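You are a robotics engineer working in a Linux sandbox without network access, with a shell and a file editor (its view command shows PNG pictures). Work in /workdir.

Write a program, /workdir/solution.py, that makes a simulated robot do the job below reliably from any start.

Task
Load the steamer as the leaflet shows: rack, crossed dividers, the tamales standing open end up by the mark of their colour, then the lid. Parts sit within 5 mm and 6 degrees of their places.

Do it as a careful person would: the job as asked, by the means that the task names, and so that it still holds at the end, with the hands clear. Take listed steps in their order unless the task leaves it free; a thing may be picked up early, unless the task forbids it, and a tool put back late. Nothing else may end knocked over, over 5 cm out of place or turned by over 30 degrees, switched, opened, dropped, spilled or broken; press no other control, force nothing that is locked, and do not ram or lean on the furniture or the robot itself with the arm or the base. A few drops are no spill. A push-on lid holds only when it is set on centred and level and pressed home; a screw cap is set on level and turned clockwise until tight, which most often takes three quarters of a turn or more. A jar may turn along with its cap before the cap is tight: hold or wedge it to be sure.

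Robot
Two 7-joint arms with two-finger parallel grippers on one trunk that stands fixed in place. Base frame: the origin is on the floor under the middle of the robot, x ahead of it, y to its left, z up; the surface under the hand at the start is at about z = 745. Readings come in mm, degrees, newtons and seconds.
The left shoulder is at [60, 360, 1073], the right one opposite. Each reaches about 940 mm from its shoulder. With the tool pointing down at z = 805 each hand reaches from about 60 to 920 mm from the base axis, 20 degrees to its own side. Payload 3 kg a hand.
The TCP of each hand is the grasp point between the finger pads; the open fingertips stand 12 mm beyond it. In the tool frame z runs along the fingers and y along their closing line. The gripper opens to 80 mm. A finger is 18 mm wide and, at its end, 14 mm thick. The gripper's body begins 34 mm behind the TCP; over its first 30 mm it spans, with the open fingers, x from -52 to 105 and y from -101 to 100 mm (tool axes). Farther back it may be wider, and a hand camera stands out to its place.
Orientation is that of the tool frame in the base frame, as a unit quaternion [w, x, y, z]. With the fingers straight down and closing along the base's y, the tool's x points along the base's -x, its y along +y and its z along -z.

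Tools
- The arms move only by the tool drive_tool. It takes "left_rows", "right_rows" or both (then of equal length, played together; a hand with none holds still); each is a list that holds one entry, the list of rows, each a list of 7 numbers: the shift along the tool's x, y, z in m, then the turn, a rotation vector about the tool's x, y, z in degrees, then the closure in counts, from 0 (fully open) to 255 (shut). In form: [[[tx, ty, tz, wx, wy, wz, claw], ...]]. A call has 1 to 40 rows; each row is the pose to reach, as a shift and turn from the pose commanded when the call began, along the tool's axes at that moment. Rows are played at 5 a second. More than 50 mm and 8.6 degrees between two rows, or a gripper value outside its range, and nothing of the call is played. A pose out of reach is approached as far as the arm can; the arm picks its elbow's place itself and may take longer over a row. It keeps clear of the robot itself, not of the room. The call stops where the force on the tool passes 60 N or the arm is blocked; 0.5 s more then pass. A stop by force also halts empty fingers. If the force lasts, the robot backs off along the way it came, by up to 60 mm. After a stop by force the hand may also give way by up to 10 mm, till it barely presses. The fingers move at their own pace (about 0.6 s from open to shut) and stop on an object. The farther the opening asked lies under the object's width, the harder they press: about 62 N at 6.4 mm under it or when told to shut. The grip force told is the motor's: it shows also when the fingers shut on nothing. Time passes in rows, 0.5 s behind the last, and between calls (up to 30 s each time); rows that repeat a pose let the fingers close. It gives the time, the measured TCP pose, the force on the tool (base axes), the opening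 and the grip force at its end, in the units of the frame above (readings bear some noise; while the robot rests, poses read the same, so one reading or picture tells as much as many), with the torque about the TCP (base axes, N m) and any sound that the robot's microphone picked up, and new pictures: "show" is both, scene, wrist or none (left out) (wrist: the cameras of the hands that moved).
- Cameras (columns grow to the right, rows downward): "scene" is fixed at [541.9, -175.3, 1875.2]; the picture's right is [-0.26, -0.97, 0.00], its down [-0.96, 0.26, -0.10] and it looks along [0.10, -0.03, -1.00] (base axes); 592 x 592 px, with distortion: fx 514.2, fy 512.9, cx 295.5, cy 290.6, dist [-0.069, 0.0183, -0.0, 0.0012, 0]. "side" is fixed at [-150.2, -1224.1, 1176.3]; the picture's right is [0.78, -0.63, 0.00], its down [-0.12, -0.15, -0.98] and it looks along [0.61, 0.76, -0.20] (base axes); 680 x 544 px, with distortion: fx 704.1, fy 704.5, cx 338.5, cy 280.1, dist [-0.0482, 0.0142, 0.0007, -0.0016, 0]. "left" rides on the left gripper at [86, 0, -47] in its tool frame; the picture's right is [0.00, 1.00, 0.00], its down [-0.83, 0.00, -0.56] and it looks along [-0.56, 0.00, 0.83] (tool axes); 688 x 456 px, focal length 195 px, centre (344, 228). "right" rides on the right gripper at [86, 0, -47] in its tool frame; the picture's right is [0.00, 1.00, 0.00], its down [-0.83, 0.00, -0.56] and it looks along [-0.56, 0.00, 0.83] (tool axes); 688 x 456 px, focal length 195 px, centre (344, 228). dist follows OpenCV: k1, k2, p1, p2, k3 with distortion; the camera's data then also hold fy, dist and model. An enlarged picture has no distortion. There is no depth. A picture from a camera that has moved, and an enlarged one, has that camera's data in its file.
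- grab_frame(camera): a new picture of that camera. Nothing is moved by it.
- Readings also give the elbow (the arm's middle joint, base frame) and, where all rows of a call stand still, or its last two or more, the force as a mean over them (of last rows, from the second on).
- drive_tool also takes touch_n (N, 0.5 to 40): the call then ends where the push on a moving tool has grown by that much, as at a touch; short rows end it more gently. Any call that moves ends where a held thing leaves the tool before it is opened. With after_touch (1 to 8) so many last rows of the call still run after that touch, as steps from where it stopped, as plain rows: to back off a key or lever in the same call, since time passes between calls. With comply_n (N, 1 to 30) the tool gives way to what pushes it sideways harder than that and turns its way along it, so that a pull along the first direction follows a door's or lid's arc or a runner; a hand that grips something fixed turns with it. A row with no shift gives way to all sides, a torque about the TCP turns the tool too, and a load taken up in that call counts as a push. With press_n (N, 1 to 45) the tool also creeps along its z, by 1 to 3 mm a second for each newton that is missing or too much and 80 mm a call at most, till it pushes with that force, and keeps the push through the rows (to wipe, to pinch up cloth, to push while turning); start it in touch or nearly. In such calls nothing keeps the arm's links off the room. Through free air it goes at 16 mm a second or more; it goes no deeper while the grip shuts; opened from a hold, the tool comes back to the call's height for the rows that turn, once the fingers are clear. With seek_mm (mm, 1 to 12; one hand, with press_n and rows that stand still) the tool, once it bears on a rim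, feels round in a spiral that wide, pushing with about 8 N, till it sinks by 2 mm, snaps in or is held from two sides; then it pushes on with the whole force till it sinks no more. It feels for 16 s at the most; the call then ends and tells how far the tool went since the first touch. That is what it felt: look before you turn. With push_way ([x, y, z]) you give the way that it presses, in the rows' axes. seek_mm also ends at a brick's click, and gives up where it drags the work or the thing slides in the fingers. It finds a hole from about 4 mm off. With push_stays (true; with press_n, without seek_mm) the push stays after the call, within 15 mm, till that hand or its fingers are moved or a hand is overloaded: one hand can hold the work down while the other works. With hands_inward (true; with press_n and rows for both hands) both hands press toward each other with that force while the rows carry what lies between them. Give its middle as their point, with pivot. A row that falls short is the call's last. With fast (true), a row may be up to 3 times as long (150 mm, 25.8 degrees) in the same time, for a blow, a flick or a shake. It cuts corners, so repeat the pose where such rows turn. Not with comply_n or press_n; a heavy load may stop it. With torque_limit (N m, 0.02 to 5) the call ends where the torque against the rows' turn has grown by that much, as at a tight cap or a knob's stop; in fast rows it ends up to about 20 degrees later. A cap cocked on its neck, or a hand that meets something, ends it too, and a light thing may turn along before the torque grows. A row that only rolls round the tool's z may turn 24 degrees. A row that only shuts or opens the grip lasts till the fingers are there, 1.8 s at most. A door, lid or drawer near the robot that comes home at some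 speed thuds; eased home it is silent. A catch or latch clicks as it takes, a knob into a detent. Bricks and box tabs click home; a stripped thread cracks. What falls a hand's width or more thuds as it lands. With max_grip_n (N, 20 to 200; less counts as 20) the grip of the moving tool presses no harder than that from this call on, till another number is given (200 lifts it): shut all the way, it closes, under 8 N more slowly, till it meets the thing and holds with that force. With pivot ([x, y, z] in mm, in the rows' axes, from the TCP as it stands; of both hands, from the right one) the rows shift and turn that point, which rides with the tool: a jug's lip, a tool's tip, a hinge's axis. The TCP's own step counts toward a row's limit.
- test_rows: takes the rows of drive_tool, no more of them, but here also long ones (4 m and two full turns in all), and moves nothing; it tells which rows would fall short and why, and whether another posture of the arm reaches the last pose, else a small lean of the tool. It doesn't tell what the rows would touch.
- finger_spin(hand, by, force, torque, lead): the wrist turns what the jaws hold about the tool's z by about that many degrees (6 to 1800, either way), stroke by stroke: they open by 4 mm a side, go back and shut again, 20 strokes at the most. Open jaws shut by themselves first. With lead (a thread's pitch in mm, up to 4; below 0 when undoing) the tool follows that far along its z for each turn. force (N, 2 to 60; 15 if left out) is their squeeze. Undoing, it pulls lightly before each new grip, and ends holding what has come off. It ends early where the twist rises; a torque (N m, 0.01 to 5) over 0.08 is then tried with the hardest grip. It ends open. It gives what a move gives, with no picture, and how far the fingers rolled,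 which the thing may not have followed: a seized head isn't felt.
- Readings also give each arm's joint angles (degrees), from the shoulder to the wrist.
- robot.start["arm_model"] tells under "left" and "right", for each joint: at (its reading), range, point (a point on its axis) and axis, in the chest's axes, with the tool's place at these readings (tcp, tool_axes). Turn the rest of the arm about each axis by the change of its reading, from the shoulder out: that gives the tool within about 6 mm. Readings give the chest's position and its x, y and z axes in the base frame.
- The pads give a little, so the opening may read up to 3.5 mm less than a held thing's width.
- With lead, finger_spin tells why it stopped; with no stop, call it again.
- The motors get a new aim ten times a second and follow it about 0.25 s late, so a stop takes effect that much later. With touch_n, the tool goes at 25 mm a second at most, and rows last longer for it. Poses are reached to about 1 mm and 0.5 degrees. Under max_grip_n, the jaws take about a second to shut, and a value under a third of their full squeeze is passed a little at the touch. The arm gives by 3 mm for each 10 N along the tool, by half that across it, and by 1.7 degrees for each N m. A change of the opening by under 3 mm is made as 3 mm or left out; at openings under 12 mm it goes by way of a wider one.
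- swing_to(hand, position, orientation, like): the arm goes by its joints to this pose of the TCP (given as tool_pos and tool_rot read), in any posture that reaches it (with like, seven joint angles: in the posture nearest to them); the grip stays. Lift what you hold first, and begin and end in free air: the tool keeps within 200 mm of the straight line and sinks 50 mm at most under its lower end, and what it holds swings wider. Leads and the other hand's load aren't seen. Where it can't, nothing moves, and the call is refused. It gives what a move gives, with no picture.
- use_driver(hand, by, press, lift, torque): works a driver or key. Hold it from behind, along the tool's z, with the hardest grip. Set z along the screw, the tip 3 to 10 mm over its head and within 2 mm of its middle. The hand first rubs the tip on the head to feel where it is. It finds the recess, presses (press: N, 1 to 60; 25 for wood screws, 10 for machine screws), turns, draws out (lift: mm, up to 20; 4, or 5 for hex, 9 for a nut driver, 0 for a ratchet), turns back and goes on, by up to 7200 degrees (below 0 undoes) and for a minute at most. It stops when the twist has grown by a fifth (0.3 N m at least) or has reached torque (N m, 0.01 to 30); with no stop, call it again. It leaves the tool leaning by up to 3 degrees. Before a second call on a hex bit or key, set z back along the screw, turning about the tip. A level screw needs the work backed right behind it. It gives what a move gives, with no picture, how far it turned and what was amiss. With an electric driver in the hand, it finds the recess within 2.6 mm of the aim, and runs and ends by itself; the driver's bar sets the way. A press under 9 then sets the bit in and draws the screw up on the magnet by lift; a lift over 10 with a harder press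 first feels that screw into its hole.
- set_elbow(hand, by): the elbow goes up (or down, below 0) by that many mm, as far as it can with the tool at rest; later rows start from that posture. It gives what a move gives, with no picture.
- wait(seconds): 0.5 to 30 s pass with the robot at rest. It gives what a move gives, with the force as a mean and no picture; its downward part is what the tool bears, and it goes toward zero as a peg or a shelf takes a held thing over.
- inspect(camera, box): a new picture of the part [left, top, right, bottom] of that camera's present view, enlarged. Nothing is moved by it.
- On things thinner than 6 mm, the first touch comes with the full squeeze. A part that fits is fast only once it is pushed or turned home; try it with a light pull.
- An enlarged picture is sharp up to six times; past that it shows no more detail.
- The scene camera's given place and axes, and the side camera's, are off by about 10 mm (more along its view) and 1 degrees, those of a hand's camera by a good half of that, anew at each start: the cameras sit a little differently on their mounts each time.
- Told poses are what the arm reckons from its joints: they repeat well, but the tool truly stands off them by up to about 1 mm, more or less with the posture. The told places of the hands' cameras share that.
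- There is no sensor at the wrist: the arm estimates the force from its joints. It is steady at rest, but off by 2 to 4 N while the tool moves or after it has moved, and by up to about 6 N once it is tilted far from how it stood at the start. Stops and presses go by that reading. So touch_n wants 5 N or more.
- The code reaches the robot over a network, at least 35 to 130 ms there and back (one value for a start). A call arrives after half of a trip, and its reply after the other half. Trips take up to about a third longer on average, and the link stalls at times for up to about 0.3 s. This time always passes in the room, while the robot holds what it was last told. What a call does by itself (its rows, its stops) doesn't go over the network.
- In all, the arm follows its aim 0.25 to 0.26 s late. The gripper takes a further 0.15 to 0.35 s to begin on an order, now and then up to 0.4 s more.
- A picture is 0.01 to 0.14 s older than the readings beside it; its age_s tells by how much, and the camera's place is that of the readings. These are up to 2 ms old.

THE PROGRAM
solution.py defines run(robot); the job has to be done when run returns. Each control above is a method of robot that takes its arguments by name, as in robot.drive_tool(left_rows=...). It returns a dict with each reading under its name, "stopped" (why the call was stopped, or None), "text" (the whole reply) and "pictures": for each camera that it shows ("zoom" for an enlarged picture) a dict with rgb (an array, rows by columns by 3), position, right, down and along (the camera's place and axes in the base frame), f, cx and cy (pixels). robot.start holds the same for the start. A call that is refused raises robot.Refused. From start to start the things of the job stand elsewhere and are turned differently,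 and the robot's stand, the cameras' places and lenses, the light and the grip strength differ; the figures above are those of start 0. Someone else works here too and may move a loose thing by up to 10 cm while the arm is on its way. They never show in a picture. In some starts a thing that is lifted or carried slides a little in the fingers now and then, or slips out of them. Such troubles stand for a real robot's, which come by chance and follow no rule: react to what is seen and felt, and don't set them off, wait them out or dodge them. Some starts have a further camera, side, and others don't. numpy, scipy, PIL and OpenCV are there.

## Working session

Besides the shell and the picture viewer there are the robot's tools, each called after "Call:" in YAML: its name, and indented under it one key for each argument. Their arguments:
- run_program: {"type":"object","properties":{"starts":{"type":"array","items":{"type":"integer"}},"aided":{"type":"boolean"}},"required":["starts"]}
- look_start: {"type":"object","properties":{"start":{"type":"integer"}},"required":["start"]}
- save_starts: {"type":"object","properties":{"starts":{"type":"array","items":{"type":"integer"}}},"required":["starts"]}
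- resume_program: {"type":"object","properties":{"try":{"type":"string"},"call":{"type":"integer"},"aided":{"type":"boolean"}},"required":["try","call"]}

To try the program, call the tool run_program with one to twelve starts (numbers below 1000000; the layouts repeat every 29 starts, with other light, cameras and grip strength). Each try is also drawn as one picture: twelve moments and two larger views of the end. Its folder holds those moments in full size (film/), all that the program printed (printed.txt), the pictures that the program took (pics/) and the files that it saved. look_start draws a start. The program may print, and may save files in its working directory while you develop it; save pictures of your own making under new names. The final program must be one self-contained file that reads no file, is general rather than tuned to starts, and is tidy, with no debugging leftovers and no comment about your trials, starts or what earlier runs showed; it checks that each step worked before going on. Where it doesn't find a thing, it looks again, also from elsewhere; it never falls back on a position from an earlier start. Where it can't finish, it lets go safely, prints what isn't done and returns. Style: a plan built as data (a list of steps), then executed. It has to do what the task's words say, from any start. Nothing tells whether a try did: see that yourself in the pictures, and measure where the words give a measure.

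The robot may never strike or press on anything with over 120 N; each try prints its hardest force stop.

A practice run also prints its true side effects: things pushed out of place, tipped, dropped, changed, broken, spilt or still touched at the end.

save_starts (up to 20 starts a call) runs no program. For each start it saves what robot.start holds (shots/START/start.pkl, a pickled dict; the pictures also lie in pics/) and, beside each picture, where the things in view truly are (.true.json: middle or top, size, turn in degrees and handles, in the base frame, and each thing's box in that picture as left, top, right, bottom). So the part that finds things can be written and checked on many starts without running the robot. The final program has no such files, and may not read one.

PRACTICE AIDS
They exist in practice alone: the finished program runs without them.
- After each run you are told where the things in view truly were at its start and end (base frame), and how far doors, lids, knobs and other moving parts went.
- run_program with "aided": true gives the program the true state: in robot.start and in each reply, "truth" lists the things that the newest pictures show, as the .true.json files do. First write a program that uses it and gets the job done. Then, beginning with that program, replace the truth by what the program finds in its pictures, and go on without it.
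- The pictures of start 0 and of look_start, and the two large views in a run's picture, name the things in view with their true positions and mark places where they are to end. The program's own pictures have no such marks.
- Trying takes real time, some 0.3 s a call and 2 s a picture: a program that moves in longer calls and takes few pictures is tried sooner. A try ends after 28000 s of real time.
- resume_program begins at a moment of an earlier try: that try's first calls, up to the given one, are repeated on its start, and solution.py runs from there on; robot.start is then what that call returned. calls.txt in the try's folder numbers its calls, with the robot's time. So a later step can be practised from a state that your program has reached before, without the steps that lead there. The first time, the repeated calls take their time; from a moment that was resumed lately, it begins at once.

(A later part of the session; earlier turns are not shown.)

Call:
run_program:
  starts: [4130,4133,4110,4111,4112,4113]

```text
start 4130: the program ran to its end; ended at 1202 s after 839 calls; force stops 0; side effects: none; picture: runs/081_start4130/film.png
truly, at the start (base frame, mm): steamer pot middle [762.0, 10.0, 839.0], turned -87.0 degrees; steamer rack middle [823.0, 278.0, 789.0], turned -87.0 degrees; lower divider middle [826.0, 152.0, 810.0], turned 3.0 degrees; upper divider middle [843.0, -121.0, 810.0], turned 3.0 degrees; green tamal middle [659.0, -395.0, 805.0], turned 70.0 degrees; green tamal middle [646.0, -180.0, 814.0], turned -87.0 degrees; green tamal middle [687.0, 258.0, 814.0], turned -87.0 degrees; red tamal middle [717.0, -245.0, 814.0], turned -87.0 degrees; red tamal middle [691.0, 188.0, 814.0], turned -87.0 degrees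; red tamal middle [616.0, 323.0, 814.0], turned -87.0 degrees; pink tamal middle [713.0, -176.0, 814.0], turned -87.0 degrees; pink tamal middle [655.0, 397.0, 805.0], turned -160.0 degrees; pink tamal middle [620.0, 254.0, 814.0], turned -87.0 degrees; yellow tamal middle [721.0, -314.0, 814.0], turned -87.0 degrees; yellow tamal middle [650.0, -249.0, 814.0], turned -87.0 degrees; yellow tamal middle [624.0, 184.0, 814.0], turned -87.0 degrees
truly, at the end (base frame, mm): steamer pot middle [695.0, 23.0, 838.0], turned -86.0 degrees; steamer rack middle [696.0, 23.0, 792.0], turned 28.0 degrees; lower divider middle [694.0, 23.0, 840.0], turned -86.0 degrees; upper divider middle [694.0, 23.0, 840.0], turned 4.0 degrees; green tamal middle [725.0, -1.0, 845.0], turned 84.0 degrees; green tamal middle [720.0, -36.0, 845.0], turned -142.0 degrees; green tamal middle [759.0, 6.0, 845.0], turned -92.0 degrees; red tamal middle [721.0, 49.0, 845.0], turned -122.0 degrees; red tamal middle [713.0, 87.0, 845.0], turned 47.0 degrees; red tamal middle [755.0, 49.0, 845.0], turned 158.0 degrees; pink tamal middle [669.0, 85.0, 845.0], turned -13.0 degrees; pink tamal middle [667.0, 48.0, 845.0], turned 172.0 degrees; pink tamal middle [632.0, 40.0, 845.0], turned 67.0 degrees; yellow tamal middle [637.0, -1.0, 845.0], turned -73.0 degrees; yellow tamal middle [677.0, -39.0, 845.0], turned -145.0 degrees; yellow tamal middle [670.0, -6.0, 845.0], turned -62.0 degrees
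put in the rack: the rack has moved
The steamer is loaded.

start 4133: the program ran to its end; ended at 1186 s after 810 calls; force stops 0; side effects: none; picture: runs/081_start4133/film.png
truly, at the start (base frame, mm): steamer pot middle [795.0, -178.0, 841.0], turned -93.0 degrees; steamer rack middle [888.0, 85.0, 791.0], turned -93.0 degrees; lower divider middle [876.0, -43.0, 812.0], turned -3.0 degrees; upper divider middle [860.0, -318.0, 812.0], turned -3.0 degrees; green tamal middle [675.0, -525.0, 817.0], turned -91.0 degrees; green tamal middle [656.0, -355.0, 817.0], turned -93.0 degrees; green tamal middle [748.0, 80.0, 817.0], turned -93.0 degrees; red tamal middle [720.0, -429.0, 817.0], turned -93.0 degrees; red tamal middle [744.0, 10.0, 817.0], turned -93.0 degrees; red tamal middle [684.0, 154.0, 817.0], turned -93.0 degrees; pink tamal middle [724.0, -359.0, 817.0], turned -93.0 degrees; pink tamal middle [758.0, 224.0, 807.0], turned 82.0 degrees; pink tamal middle [680.0, 84.0, 817.0], turned -93.0 degrees; yellow tamal middle [716.0, -499.0, 817.0], turned -93.0 degrees; yellow tamal middle [652.0, -425.0, 817.0], turned -93.0 degrees; yellow tamal middle [676.0, 14.0, 817.0], turned -93.0 degrees
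truly, at the end (base frame, mm): steamer pot middle [726.0, -202.0, 841.0], turned -92.0 degrees; steamer rack middle [727.0, -201.0, 794.0], turned -95.0 degrees; lower divider middle [725.0, -204.0, 843.0], turned 88.0 degrees; upper divider middle [726.0, -203.0, 843.0], turned -2.0 degrees; green tamal middle [745.0, -266.0, 848.0], turned -150.0 degrees; green tamal middle [787.0, -228.0, 848.0], turned -35.0 degrees; green tamal middle [751.0, -230.0, 848.0], turned 95.0 degrees; red tamal middle [749.0, -140.0, 848.0], turned -26.0 degrees; red tamal middle [789.0, -185.0, 848.0], turned -65.0 degrees; red tamal middle [754.0, -176.0, 848.0], turned -16.0 degrees; pink tamal middle [705.0, -138.0, 848.0], turned -76.0 degrees; pink tamal middle [701.0, -177.0, 848.0], turned -31.0 degrees; pink tamal middle [665.0, -180.0, 848.0], turned 50.0 degrees; yellow tamal middle [703.0, -263.0, 848.0], turned -165.0 degrees; yellow tamal middle [699.0, -230.0, 848.0], turned 33.0 degrees; yellow tamal middle [665.0, -221.0, 848.0], turned -56.0 degrees
The steamer is loaded.

start 4110: the program ran to its end; ended at 1206 s after 843 calls; force stops 0; side effects: none; picture: runs/081_start4110/film.png
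truly, at the start (base frame, mm): steamer pot middle [753.0, -180.0, 828.0], turned -91.0 degrees; steamer rack middle [832.0, 73.0, 780.0], turned -91.0 degrees; lower divider middle [825.0, -48.0, 800.0], turned -1.0 degrees; upper divider middle [820.0, -311.0, 800.0], turned -1.0 degrees; green tamal middle [624.0, -486.0, 805.0], turned -91.0 degrees; green tamal middle [627.0, -353.0, 805.0], turned -91.0 degrees; green tamal middle [700.0, 64.0, 805.0], turned -91.0 degrees; red tamal middle [690.0, -421.0, 805.0], turned -91.0 degrees; red tamal middle [698.0, -3.0, 805.0], turned -91.0 degrees; red tamal middle [592.0, 128.0, 796.0], turned -91.0 degrees; pink tamal middle [691.0, -354.0, 805.0], turned -91.0 degrees; pink tamal middle [701.0, 130.0, 805.0], turned -91.0 degrees; pink tamal middle [635.0, 65.0, 805.0], turned -91.0 degrees; yellow tamal middle [689.0, -487.0, 805.0], turned -91.0 degrees; yellow tamal middle [625.0, -419.0, 805.0], turned -91.0 degrees; yellow tamal middle [634.0, -2.0, 805.0], turned -91.0 degrees
truly, at the end (base frame, mm): steamer pot middle [690.0, -191.0, 828.0], turned -91.0 degrees; steamer rack middle [690.0, -190.0, 784.0], turned -122.0 degrees; lower divider middle [690.0, -191.0, 830.0], turned 89.0 degrees; upper divider middle [691.0, -191.0, 830.0], turned 179.0 degrees; green tamal middle [709.0, -252.0, 834.0], turned -177.0 degrees; green tamal middle [749.0, -214.0, 834.0], turned -39.0 degrees; green tamal middle [717.0, -217.0, 834.0], turned -52.0 degrees; red tamal middle [711.0, -130.0, 834.0], turned -23.0 degrees; red tamal middle [749.0, -174.0, 834.0], turned -117.0 degrees; red tamal middle [714.0, -165.0, 834.0], turned -13.0 degrees; pink tamal middle [671.0, -131.0, 834.0], turned -116.0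 degrees; pink tamal middle [665.0, -164.0, 834.0], turned -94.0 degrees; pink tamal middle [631.0, -171.0, 834.0], turned 55.0 degrees; yellow tamal middle [632.0, -210.0, 834.0], turned 138.0 degrees; yellow tamal middle [669.0, -251.0, 834.0], turned 25.0 degrees; yellow tamal middle [665.0, -217.0, 834.0], turned 55.0 degrees
The steamer is loaded.

start 4111: the program ran to its end; ended at 1132 s after 817 calls; force stops 0; side effects: none; picture: runs/081_start4111/film.png
truly, at the start (base frame, mm): steamer pot middle [749.0, -278.0, 834.0], turned -93.0 degrees; steamer rack middle [840.0, -23.0, 784.0], turned -93.0 degrees; lower divider middle [828.0, -147.0, 805.0], turned -3.0 degrees; upper divider middle [812.0, -415.0, 805.0], turned -3.0 degrees; green tamal middle [615.0, -674.0, 800.0], turned -80.0 degrees; green tamal middle [569.0, -461.0, 800.0], turned 128.0 degrees; green tamal middle [705.0, -27.0, 810.0], turned -93.0 degrees; red tamal middle [675.0, -522.0, 810.0], turned -93.0 degrees; red tamal middle [701.0, -95.0, 810.0], turned -93.0 degrees; red tamal middle [642.0, 45.0, 810.0], turned -93.0 degrees; pink tamal middle [679.0, -454.0, 810.0], turned -93.0 degrees; pink tamal middle [714.0, 86.0, 810.0], turned -162.0 degrees; pink tamal middle [638.0, -23.0, 810.0], turned -93.0 degrees; yellow tamal middle [674.0, -636.0, 810.0], turned 84.0 degrees; yellow tamal middle [609.0, -518.0, 810.0], turned -93.0 degrees; yellow tamal middle [634.0, -91.0, 810.0], turned -93.0 degrees
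truly, at the end (base frame, mm): steamer pot middle [684.0, -274.0, 834.0], turned -93.0 degrees; steamer rack middle [684.0, -274.0, 788.0], turned -44.0 degrees; lower divider middle [684.0, -273.0, 835.0], turned 87.0 degrees; upper divider middle [683.0, -274.0, 835.0], turned 176.0 degrees; green tamal middle [708.0, -300.0, 840.0], turned -162.0 degrees; green tamal middle [700.0, -335.0, 840.0], turned 146.0 degrees; green tamal middle [743.0, -298.0, 840.0], turned -98.0 degrees; red tamal middle [708.0, -214.0, 840.0], turned -27.0 degrees; red tamal middle [712.0, -253.0, 840.0], turned -89.0 degrees; red tamal middle [748.0, -255.0, 840.0], turned 132.0 degrees; pink tamal middle [623.0, -249.0, 840.0], turned 23.0 degrees; pink tamal middle [660.0, -246.0, 840.0], turned -176.0 degrees; pink tamal middle [667.0, -211.0, 840.0], turned -126.0 degrees; yellow tamal middle [657.0, -298.0, 840.0], turned -128.0 degrees; yellow tamal middle [660.0, -332.0, 840.0], turned -76.0 degrees; yellow tamal middle [622.0, -292.0, 840.0], turned -57.0 degrees
The steamer is loaded.

start 4112: the program ran to its end; ended at 881 s after 614 calls; force stops 0; side effects: none; picture: runs/081_start4112/film.png
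truly, at the start (base frame, mm): steamer pot middle [813.0, -147.0, 829.0], turned 92.0 degrees; steamer rack middle [833.0, 102.0, 779.0], turned -94.0 degrees; lower divider middle [820.0, -24.0, 800.0], turned -4.0 degrees; upper divider middle [802.0, -298.0, 800.0], turned -4.0 degrees; green tamal middle [593.0, -522.0, 805.0], turned -16.0 degrees; green tamal middle [599.0, -332.0, 805.0], turned -94.0 degrees; green tamal middle [695.0, 99.0, 805.0], turned -94.0 degrees; red tamal middle [661.0, -406.0, 805.0], turned -94.0 degrees; red tamal middle [690.0, 30.0, 805.0], turned -94.0 degrees; red tamal middle [632.0, 173.0, 805.0], turned -94.0 degrees; pink tamal middle [666.0, -337.0, 805.0], turned -94.0 degrees; pink tamal middle [752.0, 238.0, 795.0], turned -72.0 degrees; pink tamal middle [627.0, 103.0, 805.0], turned -94.0 degrees; yellow tamal middle [657.0, -476.0, 805.0], turned -94.0 degrees; yellow tamal middle [594.0, -402.0, 805.0], turned -94.0 degrees; yellow tamal middle [623.0, 34.0, 805.0], turned -94.0 degrees
truly, at the end (base frame, mm): steamer pot middle [672.0, -169.0, 829.0], turned 91.0 degrees; steamer rack middle [671.0, -167.0, 782.0], turned -72.0 degrees; lower divider middle [672.0, -169.0, 831.0], turned 91.0 degrees; upper divider middle [672.0, -169.0, 831.0], turned -179.0 degrees; green tamal middle [609.0, -151.0, 835.0], turned 116.0 degrees; green tamal middle [644.0, -140.0, 836.0], turned -111.0 degrees; green tamal middle [647.0, -106.0, 836.0], turned 17.0 degrees; red tamal middle [608.0, -189.0, 835.0], turned -61.0 degrees; red tamal middle [653.0, -231.0, 835.0], turned -53.0 degrees; red tamal middle [645.0, -196.0, 835.0], turned -173.0 degrees; pink tamal middle [697.0, -232.0, 835.0], turned 129.0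 degrees; pink tamal middle [697.0, -194.0, 836.0], turned -170.0 degrees; pink tamal middle [735.0, -190.0, 836.0], turned -113.0 degrees; yellow tamal middle [657.0, -476.0, 805.0], turned -94.0 degrees; yellow tamal middle [594.0, -402.0, 805.0], turned -94.0 degrees; yellow tamal middle [623.0, 34.0, 805.0], turned -94.0 degrees
stand each pink tamal by its mark: the arm has no free way
stand each pink tamal by its mark: the arm has no free way
stand each pink tamal by its mark: the arm has no free way
stand each pink tamal by its mark: the arm has no free way
stand each pink tamal by its mark: the arm has no free way
stand each pink tamal by its mark: the arm has no free way
stand each pink tamal by its mark: the arm has no free way
stand each pink tamal by its mark: the arm has no free way
Not done: stand each pink tamal by its mark; stand each yellow tamal by its mark; see that all tamales stand; put on the lid; clear the hands

start 4113: the program ran to its end; ended at 1423 s after 922 calls; force stops 0; side effects: none; picture: runs/081_start4113/film.png
truly, at the start (base frame, mm): steamer pot middle [765.0, -111.0, 836.0], turned -89.0 degrees; steamer rack middle [836.0, 147.0, 787.0], turned -89.0 degrees; lower divider middle [833.0, 24.0, 808.0], turned 1.0 degrees; upper divider middle [837.0, -241.0, 808.0], turned 1.0 degrees; green tamal middle [726.0, -509.0, 803.0], turned -112.0 degrees; green tamal middle [643.0, -290.0, 812.0], turned -89.0 degrees; green tamal middle [702.0, 133.0, 812.0], turned -89.0 degrees; red tamal middle [710.0, -356.0, 812.0], turned -89.0 degrees; red tamal middle [703.0, 66.0, 812.0], turned -89.0 degrees; red tamal middle [636.0, 199.0, 812.0], turned -89.0 degrees; pink tamal middle [709.0, -289.0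, 812.0], turned -89.0 degrees; pink tamal middle [770.0, 299.0, 785.0], turned -163.0 degrees; pink tamal middle [637.0, 132.0, 812.0], turned -89.0 degrees; yellow tamal middle [711.0, -423.0, 812.0], turned -89.0 degrees; yellow tamal middle [644.0, -357.0, 812.0], turned -89.0 degrees; yellow tamal middle [638.0, 65.0, 812.0], turned -89.0 degrees
truly, at the end (base frame, mm): steamer pot middle [700.0, -124.0, 836.0], turned -88.0 degrees; steamer rack middle [701.0, -124.0, 791.0], turned -166.0 degrees; lower divider middle [700.0, -123.0, 838.0], turned -88.0 degrees; upper divider middle [700.0, -124.0, 838.0], turned -178.0 degrees; green tamal middle [723.0, -183.0, 842.0], turned -171.0 degrees; green tamal middle [760.0, -143.0, 842.0], turned -36.0 degrees; green tamal middle [727.0, -149.0, 842.0], turned 92.0 degrees; red tamal middle [718.0, -64.0, 842.0], turned 26.0 degrees; red tamal middle [759.0, -104.0, 842.0], turned -39.0 degrees; red tamal middle [727.0, -97.0, 842.0], turned -165.0 degrees; pink tamal middle [639.0, -107.0, 842.0], turned 119.0 degrees; pink tamal middle [671.0, -103.0, 842.0], turned -112.0 degrees; pink tamal middle [677.0, -63.0, 842.0], turned 173.0 degrees; yellow tamal middle [683.0, -182.0, 842.0], turned -7.0 degrees; yellow tamal middle [639.0, -145.0, 842.0], turned 160.0 degrees; yellow tamal middle [673.0, -151.0, 842.0], turned -116.0 degrees
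The steamer is loaded.
```

View /workdir/runs/081_start4112/film.png

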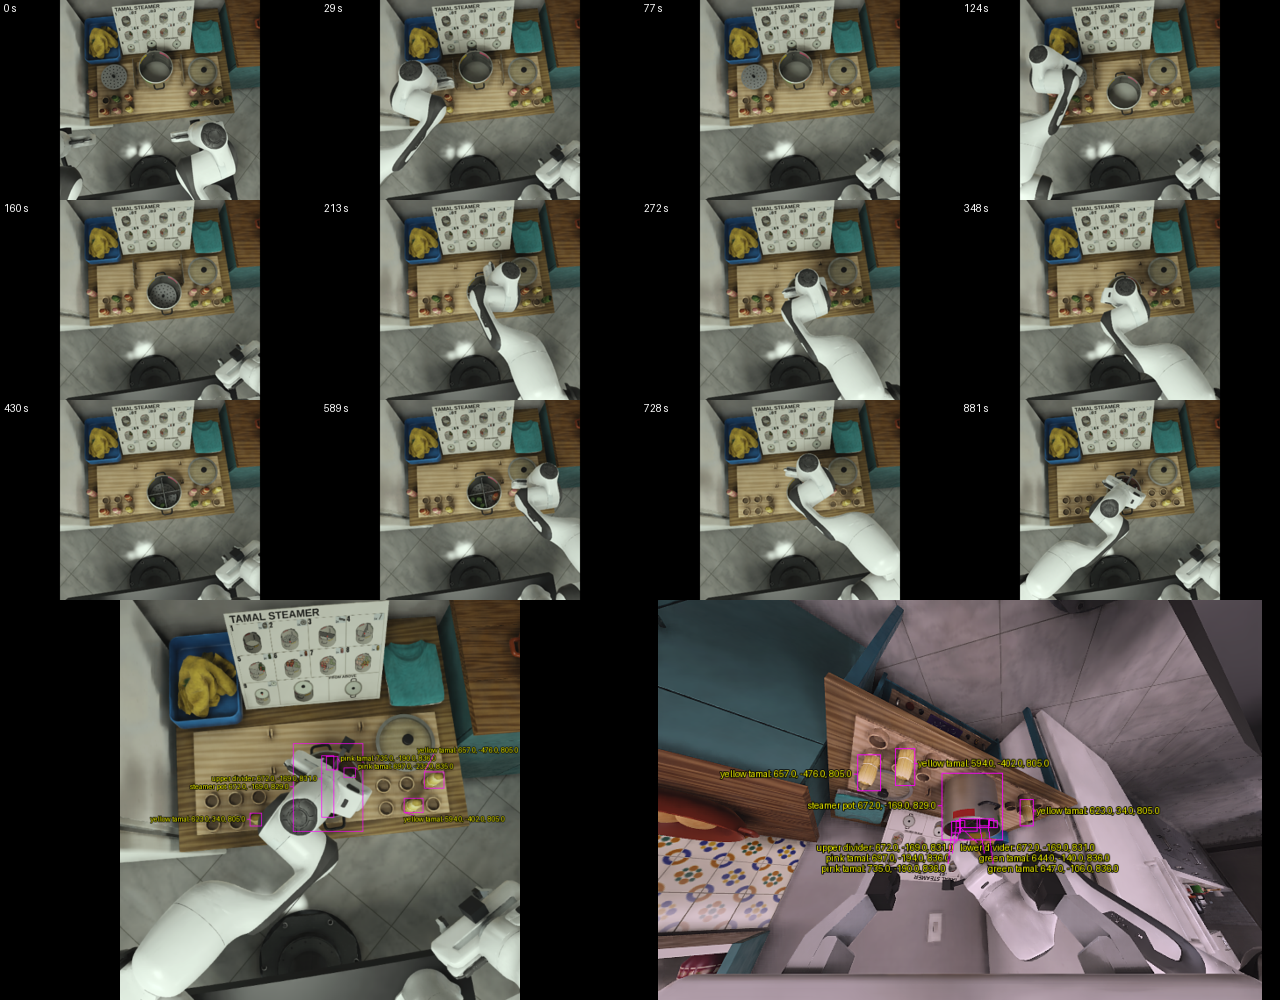

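```bash
cd /workdir && d=runs/081_start4112; tail -40 $d/calls.txt; ls $d $d/pics | tail -20; cat src/60_eyes.py
```

```text
575 835.1 s drive_tool
576 835.9 s drive_tool
577 836.6 s drive_tool
578 837.4 s drive_tool
579 838.2 s drive_tool
580 839.0 s drive_tool
581 839.8 s drive_tool
582 840.6 s drive_tool
583 841.3 s drive_tool
584 842.1 s drive_tool
585 843.3 s drive_tool
586 845.1 s drive_tool
587 847.3 s drive_tool
588 849.1 s drive_tool
589 850.1 s swing_to
590 853.6 s drive_tool
591 853.7 s inspect
592 853.8 s inspect
593 855.5 s drive_tool
594 856.2 s drive_tool
595 857.0 s drive_tool
596 857.8 s drive_tool
597 857.9 s inspect
598 858.0 s inspect
599 859.2 s drive_tool
600 860.0 s drive_tool
601 860.8 s drive_tool
602 861.6 s drive_tool
603 862.5 s drive_tool
604 869.2 s drive_tool
605 870.4 s drive_tool
606 872.0 s drive_tool
607 873.1 s drive_tool
608 874.2 s drive_tool
609 875.3 s drive_tool
610 876.4 s drive_tool
611 877.5 s drive_tool
612 878.8 s drive_tool
613 879.9 s drive_tool
614 881.0 s drive_tool
581_zoom.json
581_zoom.png
582_zoom.json
582_zoom.png
590_zoom.json
590_zoom.png
605_zoom.json
605_zoom.png
607_zoom.json
607_zoom.png
609_zoom.json
609_zoom.png
638_zoom.json
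638_zoom.png
639_zoom.json
639_zoom.png
644_zoom.json
644_zoom.png
645_zoom.json
645_zoom.png


# ---------------------------------------------------------------------------
# Finding and measuring the things
# ---------------------------------------------------------------------------

class Eyes:
    def __init__(self, robot, arms):
        self.arms = arms
        self.cameras = {name: Camera(robot, name, arms) for name in ("scene", *arms)}
        self.bench = self.overview = None
        self.pads = []  # sights of the finger pads, which tie the hands' cameras to the hands

    def sights(self, things, views):
        found = [(thing, view, view.visible_edges(thing, self.bench.things))
                 for thing in things for view in views]
        return [sight for sight in found if len(sight[2])]

    def look(self, arm, *things, margin=20):
        return [self.cameras[arm.side].look(*things, margin=margin)]

    def look_across(self, *things, margin=20):
        """Pictures by the hands that are parked."""
        return [self.cameras[side].look(*things, margin=margin)
                for side, arm in self.arms.items() if arm.parked]

    def look_down(self):
        halves = [grid((-280, 110), ys, (0, 100)) for ys in ((-20, 460), (-460, 20))]
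        return [self.cameras["scene"].look_at(apply(self.bench.pose, half)) for half in halves]

    def look_into_pot(self):
        """A picture from above, shifted so that it shows the pot just where the hands saw it."""
        pot = self.bench.pot
        view = self.cameras["scene"].look(pot)
        known = self.locate(pot, [view]).expected
        fit(self.sights([pot], [view]), [Freedom(pot, (3, 3, 0, 0, 0, 1))])
        view.pose, pot.pose = known @ inv(pot.pose) @ view.pose, known
        return view

    # -- The table, the board and the cameras' true poses

    def find_table(self):
        """Find the table roughly, from above, anywhere within the arms' reach."""
        self.overview = self.cameras["scene"].look_at(grid((480, 1020), (-800, 550), [WORK_HEIGHT]))
        table = Table("table", 1.0, shift(800, -100, WORK_HEIGHT + 10))
        score, table.pose = search(table, [self.overview], table.pose, (160, 330, 0, 0, 0, 14), 10)
        if score < table.least_likeness:
            raise Setback("the table does not show")
        self.bench, self.pads = Bench(table, 1.05), []

    def place_table(self, views):
        """Find the table in a hand's pictures, and let the camera overhead agree with them."""
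        table = self.bench.table
        _, table.pose = search(table, views, table.pose, (60, 60, 18, 0, 0, 3), 6)
        self.fit_table(views)
        self.align(self.overview, table, (60, 60, 30, 0, 0, 3), 6)
        self.bench.pose = table.pose

    def boards(self, views):
        """Unlike scales and poses that the board may have, well within the table; the likeliest first."""
        table, found = self.bench.table, []
        for scale in np.arange(0.93, 1.13, 0.015):
            board = Bench(table, scale)
            score, pose = search(board, views, table.pose, (16, 24, 16, 0, 0, 1), 4)
            corners = apply(inv(table.pose) @ pose, scale * grid(*board.board[:2], [-100]))
            found.append((score * (box(*table.top)(corners).max() < -12), scale, pose))
        while found:
            _, scale, pose = max(found, key=first)
            yield scale, pose
            found = [other for other in found if abs(other[1] - scale) > 0.02]

    def find_board(self, views):
        """Find the board, which gives the scale of all things: the pot has to bear that out."""
        bench = self.bench
        self.calibrate([bench.table], views, (10, 6, 3), scaled=False)
        known = {camera: camera.pose for camera in self.cameras.values()}
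        for bench.scale, bench.pose in self.boards(views):
            self.calibrate([bench], views, (8, 5, 3))
            with suppress(Setback):
                self.add([Pot("pot", bench.scale), Rack("rack", bench.scale), Lid("lid", bench.scale)], views)
                self.calibrate([bench, *bench.things], views, (4, 2, 1.2))
                if likeness(bench.pot, self.sights([bench.pot], views), bench.pot.pose[None], 0)[0] > 0.48:
                    return self.fit_table(views)
            bench.things = []
            for camera, pose in known.items():
                camera.pose = pose
        raise Setback("the board with pot, rack and lid does not show")

    def fit_table(self, views):
        table = self.bench.table
        fit(self.sights([table], views), [Freedom(table, (8, 8, 5, 0, 0, 1))], passes=(10, 6))

    def align(self, view, thing, reach, step):
        """Shift a camera so that it shows the thing where that is known to be."""
        score, pose = search(thing, [view], thing.pose, reach, step)
        if score < thing.least_likeness:
            raise Setback("the %s does not show" % thing.name)
        view.camera.pose = inv(view.told) @ thing.pose @ inv(pose) @ view.pose

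    def find_pads(self, arm):
        view, = self.look(arm, Hand(arm.pose, arm.width), margin=14)
        hand = min(view.hands, key=lambda one: gap(one.pose, arm.pose))
        self.align(view, hand, (22, 22, 22, 0, 0, 0), 2)
        self.pads.append((hand, view, hand.edges(None)))

    def calibrate(self, things, views, passes, scaled=True):
        """Fit the cameras, the things and their common scale to all pictures at once."""
        freedoms = [Freedom(camera, (6, 6, 12, 0.7, 0.7, 0.7)) for camera in self.cameras.values()]
        freedoms += [Freedom(thing, (5, 5, 5, 0, 0, 2)) for thing in things]
        fit(self.pads + self.sights(things, views), freedoms, things if scaled else (), passes)

    def balance(self, views):
        """Take each camera's colour cast from the pot's bare rim."""
        pot = self.bench.pot
        rim = apply(pot.pose, pot.scale * ring(84.5, 151, range(0, 360, 5)))
        for camera in self.cameras.values():
            camera.cast = camera.shade_at(rim, views) - (0, 0.02, 0.09)

    def learn_fillings(self, views):
        """Take the shade in which each filling shows from above, to know it later in the pot."""
        camera = self.cameras["scene"]
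        for colour in Pot.marks:
            tamales = self.bench.named(colour + " tamal")
            shades = [camera.shade_at(apply(one.pose, one.scale * ring(3, 94, range(0, 360, 45))), views)
                      for one in tamales if not one.fallen]
            for tamal in tamales if shades else ():
                tamal.filling = np.mean(shades, axis=0) - camera.cast

    def find_all(self, views):
        bench = self.bench
        self.find_board(views)
        self.balance(views)
        self.add([Divider(name, bench.scale) for name in bench.slots], views)
        self.add([Tamal(colour, bench.scale) for colour in 3 * list(Pot.marks)], views)
        self.learn_fillings(views)

    def add(self, things, views):
        for thing in things:
            if not self.find(thing, views):
                raise Setback("the %s does not show" % thing.name)
            self.bench.things.append(thing)

    def find_again(self, views):
        """Bring the poses of all loose things up to date, first of those that have not strayed."""
        held, strays = [arm.held for arm in self.arms.values()], []
        for thing in self.bench.things:
            if not thing.seated and thing not in held and not self.still_there(thing, views):
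                strays.append(thing)
        for thing in strays:
            known = thing.pose, thing.in_pot
            if not (self.still_there(thing, views) or self.find_in_pot(thing) or self.find(thing, views)):
                thing.pose, thing.in_pot = known
                raise Setback("the %s does not show" % thing.name)

    def still_there(self, thing, views):
        """Measure a thing if it shows near its expected pose; tell whether it does."""
        expected, enough = thing.pose, thing.sure_likeness
        if thing.in_pot is not None:
            views, enough = [self.look_into_pot(), *views], thing.likeness_in_pot
        if self.match(thing, views, thing.play()) < enough:
            thing.pose = expected
            return False
        self.measure(thing, views)
        return True

    # -- Things that may be anywhere

    def find(self, thing, views):
        """Look for a thing all over the table; tell whether it shows."""
        bench, thing.in_pot = self.bench, None
        if isinstance(thing, Divider):
            stand = bench.at(0, bench.slots[thing.name])
            guesses = [stand @ shift(along) for along in (0, -14, 14, -28, 28)]
        else:
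            guesses = self.guesses(thing, views, [shift()], 4, 4)
        if isinstance(thing, Pot):
            guesses = [guess @ turn(z=yaw) for guess in guesses[:1] for yaw in range(0, 360, 12)]
        score = self.best_of(thing, views, guesses)
        if isinstance(thing, Tamal) and score < thing.sure_likeness:
            leans = [shift(z=15 * np.sin(np.radians(lean))) @ turn(z=yaw) @ turn(y=lean)
                     for yaw, lean in grid(range(0, 360, 20), (20, 38, 55, 72, 90))]
            upright = score, thing.pose
            self.best_of(thing, views, self.guesses(thing, views, leans, 11, 8))
            score = self.match(thing, views, thing.play())
            if score < 1.2 * upright[0]:  # of so many leans, some match by chance
                score, thing.pose = upright
        if score >= thing.least_likeness:
            self.measure(thing, views)
        return score >= thing.least_likeness

    def find_in_pot(self, thing):
        """Look for a tamal that stands anywhere in the pot; tell whether it shows."""
        if not isinstance(thing, Tamal):
            return False
        pot, views = self.bench.pot, [self.look_into_pot()]
        thing.in_pot = shift(z=pot.scale * Pot.shelf)
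        thing.pose = pot.pose @ thing.in_pot
        score = self.match(thing, views, (68, 68, 0, 0, 0, 0))
        self.bench.note(thing)
        return score > thing.likeness_in_pot and pot.is_under(thing.pose)

    def guesses(self, thing, views, turns, step, count):
        """The likeliest poses of a thing that rests somewhere, turned in one of these ways."""
        bench = self.bench
        places = bench.ground(apply(bench.pose, grid(range(-275, 110, step), range(-440, 440, step), [0])))
        poses = nudges(np.c_[places, 0 * places]) @ np.array(turns)[:, None]
        poses = np.concatenate([some[~thing.clashes(some, bench.things)] for some in poses])
        thing.pose = shift(*places.mean(axis=0))
        for every in (7, 1):  # sift by a few edges first
            sights = [(thing, view, thing.edges(place_of(view.pose) - place_of(thing.pose))[index % every::every])
                      for index, view in enumerate(views)]
            scores = partial_likeness(thing, sights, poses, 1.3 + 0.3 * step)
            poses = poses[np.argsort(-scores)[:len(poses) // 12]]
        if len(turns) > 1:
            poses = climb(thing, sights, poses, step / 2)
            poses = poses[~thing.clashes(poses, bench.things)]
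        guesses = []
        while len(poses) and len(guesses) < count:
            guesses.append(poses[0])
            middles = thing.middle(poses)
            poses = poses[(gap(poses, poses[0]) > 20) | (norm(middles - middles[0], axis=1) > 20)]
        return guesses

    def best_of(self, thing, views, guesses):
        found = []
        for thing.pose in guesses:
            score, thing.pose = search(thing, self.near(thing, views), thing.frame, thing.play(), 4, self.bench.things)
            found.append((score if self.has_its_colour(thing, views) else 0, thing.pose))
        score, thing.pose = max(found, key=first)
        return score and self.match(thing, views, thing.play())

    def has_its_colour(self, thing, views):
        """Whether no tamal of another colour fits better at the thing's pose."""
        if not isinstance(thing, Tamal):
            return True
        own = thing.colour
        scores = {thing.colour: likeness(thing, self.sights([thing], views), thing.pose[None], 1)[0]
                  for thing.colour in Pot.marks}
        thing.colour = own
        return scores[own] == max(scores.values())

    # -- Things whose poses are roughly known

    def near(self, thing, views):
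        return [view for view in views if view.pixels_per_mm(thing) > 0.45]

    def match(self, thing, views, reach, frame=None):
        """Move a thing to where it matches the pictures best, within reach; tell its likeness."""
        frame = thing.frame if frame is None else frame
        found = [(*search(thing, self.near(thing, views), frame, reach, 2.5, self.bench.things), thing.stretch)
                 for thing.stretch in thing.stretches]
        score, thing.pose, thing.stretch = max(found, key=first)
        return score

    def locate(self, thing, views, reach=None, frame=None):
        """Make sure that a thing shows near its expected pose; tell how far that may be off."""
        reach = thing.play() if reach is None else reach
        freedom = Freedom(thing, np.divide(reach, 4) + thing.doubt, thing.frame if frame is None else frame)
        if self.match(thing, views, reach, frame) < thing.least_likeness:
            thing.pose = freedom.expected
            raise Setback("the %s is not where it should be" % thing.name)
        return freedom

    def measure(self, thing, views, reach=None, frame=None):
        freedom = self.locate(thing, views, reach, frame)
        fit(self.sights([thing], views), [freedom])
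        self.bench.note(thing)

    def hidden(self, thing, view):
        return len(view.visible_edges(thing, self.bench.things)) < thing.least_edges

    def confirm(self, thing, views, warily):
        """Measure a thing in a series of pictures, unless something hides it in the last one."""
        if not self.hidden(thing, views[-1]):
            self.measure(thing, views)
            lately = likeness(thing, self.sights([thing], views[-1:]), thing.pose[None], 0.6)[0]
            if warily and lately < 0.7 * thing.least_likeness:
                raise Setback("the %s has moved" % thing.name)

    def measure_held(self, arm, *around):
        """See how the held thing sits in the fingers, and where the things round it are."""
        thing, freedoms = arm.held, []
        own, across = self.look(arm, thing, *around), self.look_across(thing, *around)
        for other in around:
            freedoms.append(self.locate(other, own + across))
            if self.hidden(other, own[0]):  # what is known of it is truer than what shows from afar
                known = freedoms.pop().expected
                for view in across:
                    view.pose = known @ inv(other.pose) @ view.pose
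                other.pose = known
        try:
            freedoms.append(self.locate(thing, own + across, thing.slip, arm.pose))
        except Setback:  # it may have swung round between the pads
            freedoms.append(self.locate(thing, own + across, np.multiply(thing.slip, (2, 0, 2, 0, 5, 0)), arm.pose))
        freedoms += [Freedom(view, (1.5, 1.5, 0, 0, 0, 0.1)) for view in across]
        fit(self.sights([thing, *around], own + across), freedoms)
        arm.grasp = arm.grasp._replace(hold=inv(thing.pose) @ arm.pose)
        self.bench.note(thing)
```

```bash
cd /workdir && d=runs/081_start4112; cat $d/pics/644_zoom.json; echo; cat $d/pics/645_zoom.json; echo; cat dev/lib.py; cat dev/truthworld.py; ls dev; sed -n 1,98p src/10_geometry.py
```

```text
{"position": [730.2, -218.6, 1108.1], "right": [-0.626, -0.7799, -0.0013], "down": [-0.7799, 0.6259, -0.0099], "along": [0.0086, -0.0052, -0.9999], "f": 379.8, "cx": 374.2, "cy": 62.4, "age_s": 0.029}
{"position": [264.2, -424.7, 1093.6], "right": [-0.4697, 0.8828, -0.0024], "down": [0.4512, 0.2424, 0.8589], "along": [0.7588, 0.4024, -0.5122], "f": 650.9, "cx": 300.6, "cy": 151.2, "age_s": 0.031}
import glob,sys
sys.path.insert(0,'/workdir/dev')
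for _f in sorted(glob.glob('/workdir/src/*.py'))+['/workdir/dev/truthworld.py']: exec(compile(open(_f).read(),_f,'exec'))
import pickle,time
np.set_printoptions(precision=2,suppress=True,linewidth=200)
def old(s,n,corr=np.eye(4)):
    p=pickle.load(open(f'/workdir/runs/011_start{s}/{n}.pkl','rb'));return View(p['cam'],p,corr)
def oldbench(s): return true_bench(pickle.load(open(f'/workdir/runs/011_start{s}/truth.pkl','rb')))
def dots(im,uv,c=(255,0,0),r=1):
    for u in np.reshape(uv,(-1,2)):
        if np.all(abs(u)<5000):
            if r: cv2.circle(im,tuple(np.round(u*16).astype(int).tolist()),int(16*r),c,-1,cv2.LINE_AA,4)
            elif 0<=u[0]<im.shape[1]-1 and 0<=u[1]<im.shape[0]-1: im[round(u[1]),round(u[0])]=c
    return im
def sheet(name,ims,cols,w=None):
    if w: ims=[cv2.resize(i,(w,round(w*i.shape[0]/i.shape[1])),interpolation=cv2.INTER_AREA if w<i.shape[1] else cv2.INTER_CUBIC) for i in ims]
    H=max(i.shape[0] for i in ims);W=max(i.shape[1] for i in ims);o=np.zeros((H*-(-len(ims)//cols),W*cols,3),np.uint8)
    for n,i in enumerate(ims): o[n//cols*H:,n%cols*W:][:i.shape[0],:i.shape[1]]=i if i.ndim==3 else i[...,None]
    cv2.imwrite(f'/workdir/v/{name}.png',o[...,::-1])
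def label(im,t): cv2.putText(im,str(t),(3,16),0,.55,(0,0,0),3);cv2.putText(im,str(t),(3,16),0,.55,(255,255,255),1);return im
def rec(run,n):
    p=pickle.load(open(f'/workdir/runs/{run}/p{n:04d}.pkl','rb'));p['rgb']=cv2.imdecode(p['png'],1);p['n']=n;return p
def recs(run):
    for f in sorted(glob.glob(f'/workdir/runs/{run}/p[0-9]*.pkl')): yield rec(run,int(f[-8:-4]))
class Cam:
    def __init__(s,name=''): s.pose=np.eye(4);s.name=name;s.cast=np.zeros(3)
    shade_at=Camera.shade_at
def cams(): return {n:Cam(n) for n in('scene','left','right')}
def view(p,C):
    v=View(C[p['cam']],p,[Hand(a[0],a[1]) for a in p.get('arms',{}).values()]);v.p=p;v.rgb=p['rgb'];return v
def draw(v,sights,within=None,z=1):
    im=cv2.resize(v.rgb,None,fx=z,fy=z,interpolation=cv2.INTER_CUBIC)
    for t,w,e in sights:
        if w is v and len(e):
            dots(im,(v.trace(e,t.pose,t.scale)[0]+.5)*z-.5,(0,255,255))
            if within:
                px,wt=snap(t,v,e,within);dots(im,(px[norm(wt,axis=1)>0]+.5)*z-.5,(255,0,255))
    return im
def vec(P): return np.r_[place_of(P),turn_of(P)]
def calcams(run):
    C=cams()
    for k,p in pickle.load(open('/workdir/dev/cal.pkl','rb'))[run].items(): C[k].pose=p
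    return C
def state(p):
    C=cams()
    for k,(a,b) in p['corr'].items(): C[k].pose,C[k].cast=a,b
    bp,k,T=p['bench'];b=Bench(Table('table',1.,bp),k)
    for n,pose,ip,st in T:
        t=Tamal(n.split()[0],k) if 'tamal' in n else {'pot':Pot,'rack':Rack,'lid':Lid}.get(n,Divider)(n,k);t.pose,t.in_pot,t.stretch=pose,ip,st;t.seated=ip is not None;b.things.append(t)
    E=Eyes.__new__(Eyes);E.bench=b;E.cameras=C;E.arms={}
    return E
def tpose(t,truth,b):
    c=[x for x in truth or [] if x['name'].endswith(t.name)]
    return c and min(c,key=lambda x:norm(x['centre']-t.middle(t.pose)))


def true_pose(t, bench):
    c = np.array(t['centre'], float); h = t['size'][2] if t['tilt'] < 12 else max(t['size'])
    if 'tamal' in t['name']: h = 103 * bench.scale
    yaw = t['yaw'] + (90 if 'pot' in t['name'] else 0)
    if 'tamal' in t['name'] and t['tilt'] > 12:
        return moved_to(bench.pose, c) @ turn(x=-t['tilt']) @ shift(z=-h / 2)
    return shift(*c) @ turn(z=yaw) @ shift(z=-h / 2)


def true_bench(T):
    D = sorted([t for t in T if 'divider' in t['name']], key=lambda t: t['name'])
    lo, up = [np.array(t['centre']) for t in D]
    O = (lo + up) / 2; k = np.mean([D[0]['size'][0] / 162] + [max(t['size']) / 233.3 for t in T if 'pot' in t['name']])
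    O[2] = np.mean([t['centre'][2] - k * h / 2 for t in T for n, h in (('pot', 150), ('rack', 52), ('divider', 93)) if n in t['name']] + [D[0]['foot_top_z'][0]])
    b = Bench(Table('table', 1.0, shift(*O) @ turn(z=heading(lo - up) - 90)), k)
    for t in T:
        n = t['name'].replace('steamer ', '')
        b.things.append(Tamal(n.split()[0], k) if 'tamal' in n else {'pot': Pot, 'rack': Rack}.get(n, Divider)(n, k)); b.things[-1].pose = true_pose(t, b)
    b.things.append(Lid('lid', k, b.at(-4, -262)))
    return b
base0.py
brd.py
brd2.py
brd3.py
brd4.py
c1.py
c2.py
cal.pkl
carry.py
dbg1.py
dbg_lean.py
dims.json
dims.py
e1.py
e2.py
e3.py
ed.py
ends.py
fake.py
fill.py
fk.py
fk2.py
inpot3.py
layouts.py
lean.py
lean2.py
lean3.py
lg.sh
lib.py
log.py
mem.py
moves.py
names.py
near.py
pics.py
plan_all.py
pr2.py
pr3.py
prod_all.py
rank.py
room.py
s1.py
s2.py
s3.py
s4.py
s5.py
s6.py
s7.py
show.py
spots.py
stub.py
surv.py
t.py
truthworld.py
wedge_stats.py
ws2.py
x1.py
x10.py
x11.py
x12.py
x13.py
x14.py
x2.py
x3.py
x4.py
x5.py
x6.py
x7.py
x8.py
x9.py


# ---------------------------------------------------------------------------
# Poses (4 x 4 matrices) and shapes, in mm and degrees
# ---------------------------------------------------------------------------

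UP = np.array([0.0, 0.0, 1.0])


def shift(x=0.0, y=0.0, z=0.0):
    pose = np.eye(4)
    pose[:3, 3] = x, y, z
    return pose


def turn(x=0.0, y=0.0, z=0.0):
    """The turn by a rotation vector."""
    pose = np.eye(4)
    pose[:3, :3] = cv2.Rodrigues(np.radians([x, y, z]))[0]
    return pose


def turn_of(pose):
    return Rotation.from_matrix(pose[:3, :3]).as_rotvec(degrees=True)


def place_of(poses):
    return poses[..., :3, 3]


def lean_of(poses):
    """The angle between a pose's z axis and the vertical."""
    return np.degrees(np.arccos(np.clip(poses[..., 2, 2], -1, 1)))


def heading(vector):
    return np.degrees(np.arctan2(vector[1], vector[0]))


def raised(poses, by):
    return shift(z=by) @ poses


def moved_to(pose, place):
    return shift(*(np.asarray(place) - place_of(pose))) @ pose


def gap(pose, other):
    return norm(place_of(pose) - place_of(other), axis=-1)


def apply(pose, points):
    return np.asarray(points) @ pose[:3, :3].T + pose[:3, 3]


def dot(vectors, others):
    return np.einsum("...i,...i", vectors, others)


def unit(vectors):
    return vectors / np.maximum(np.sqrt(dot(vectors, vectors)), 1e-9)[..., None]


def wrapped(angle, middle=0.0):
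    return (angle - middle + 180) % 360 - 180 + middle


def grid(*axes):
    """All combinations of the values given, one in a row."""
    return np.stack(np.meshgrid(*axes, indexing="ij"), -1).reshape(-1, len(axes)).astype(float)


def ring(radius, z, angles):
    """Points on level circles about the z axis."""
    angles = np.radians(angles)
    return np.stack(np.broadcast_arrays(radius * np.cos(angles), radius * np.sin(angles), z), -1)


def tool_pose(place, yaw, tilt=0.0):
    """Fingers down, then tilted about their closing line; above 0 the camera's side rises."""
    return shift(*place) @ turn(z=yaw) @ turn(y=180 + tilt)


def signed_distance(beyond):
    return norm(np.maximum(beyond, 0), axis=-1) + np.minimum(beyond.max(-1), 0)


def box(xs, ys, zs):
    """A solid, as the function that tells how far points are from it."""
    low, high = np.transpose([xs, ys, zs])
    return lambda points: signed_distance(np.maximum(low - points, points - high))


def cylinder(radius, zs, bore=-np.inf):
    def distance(points):
        flat = np.stack([np.hypot(points[:, 0], points[:, 1]), points[:, 2]], -1)
        return signed_distance(np.maximum((bore, zs[0]) - flat, flat - (radius, zs[1])))
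    return distance
```

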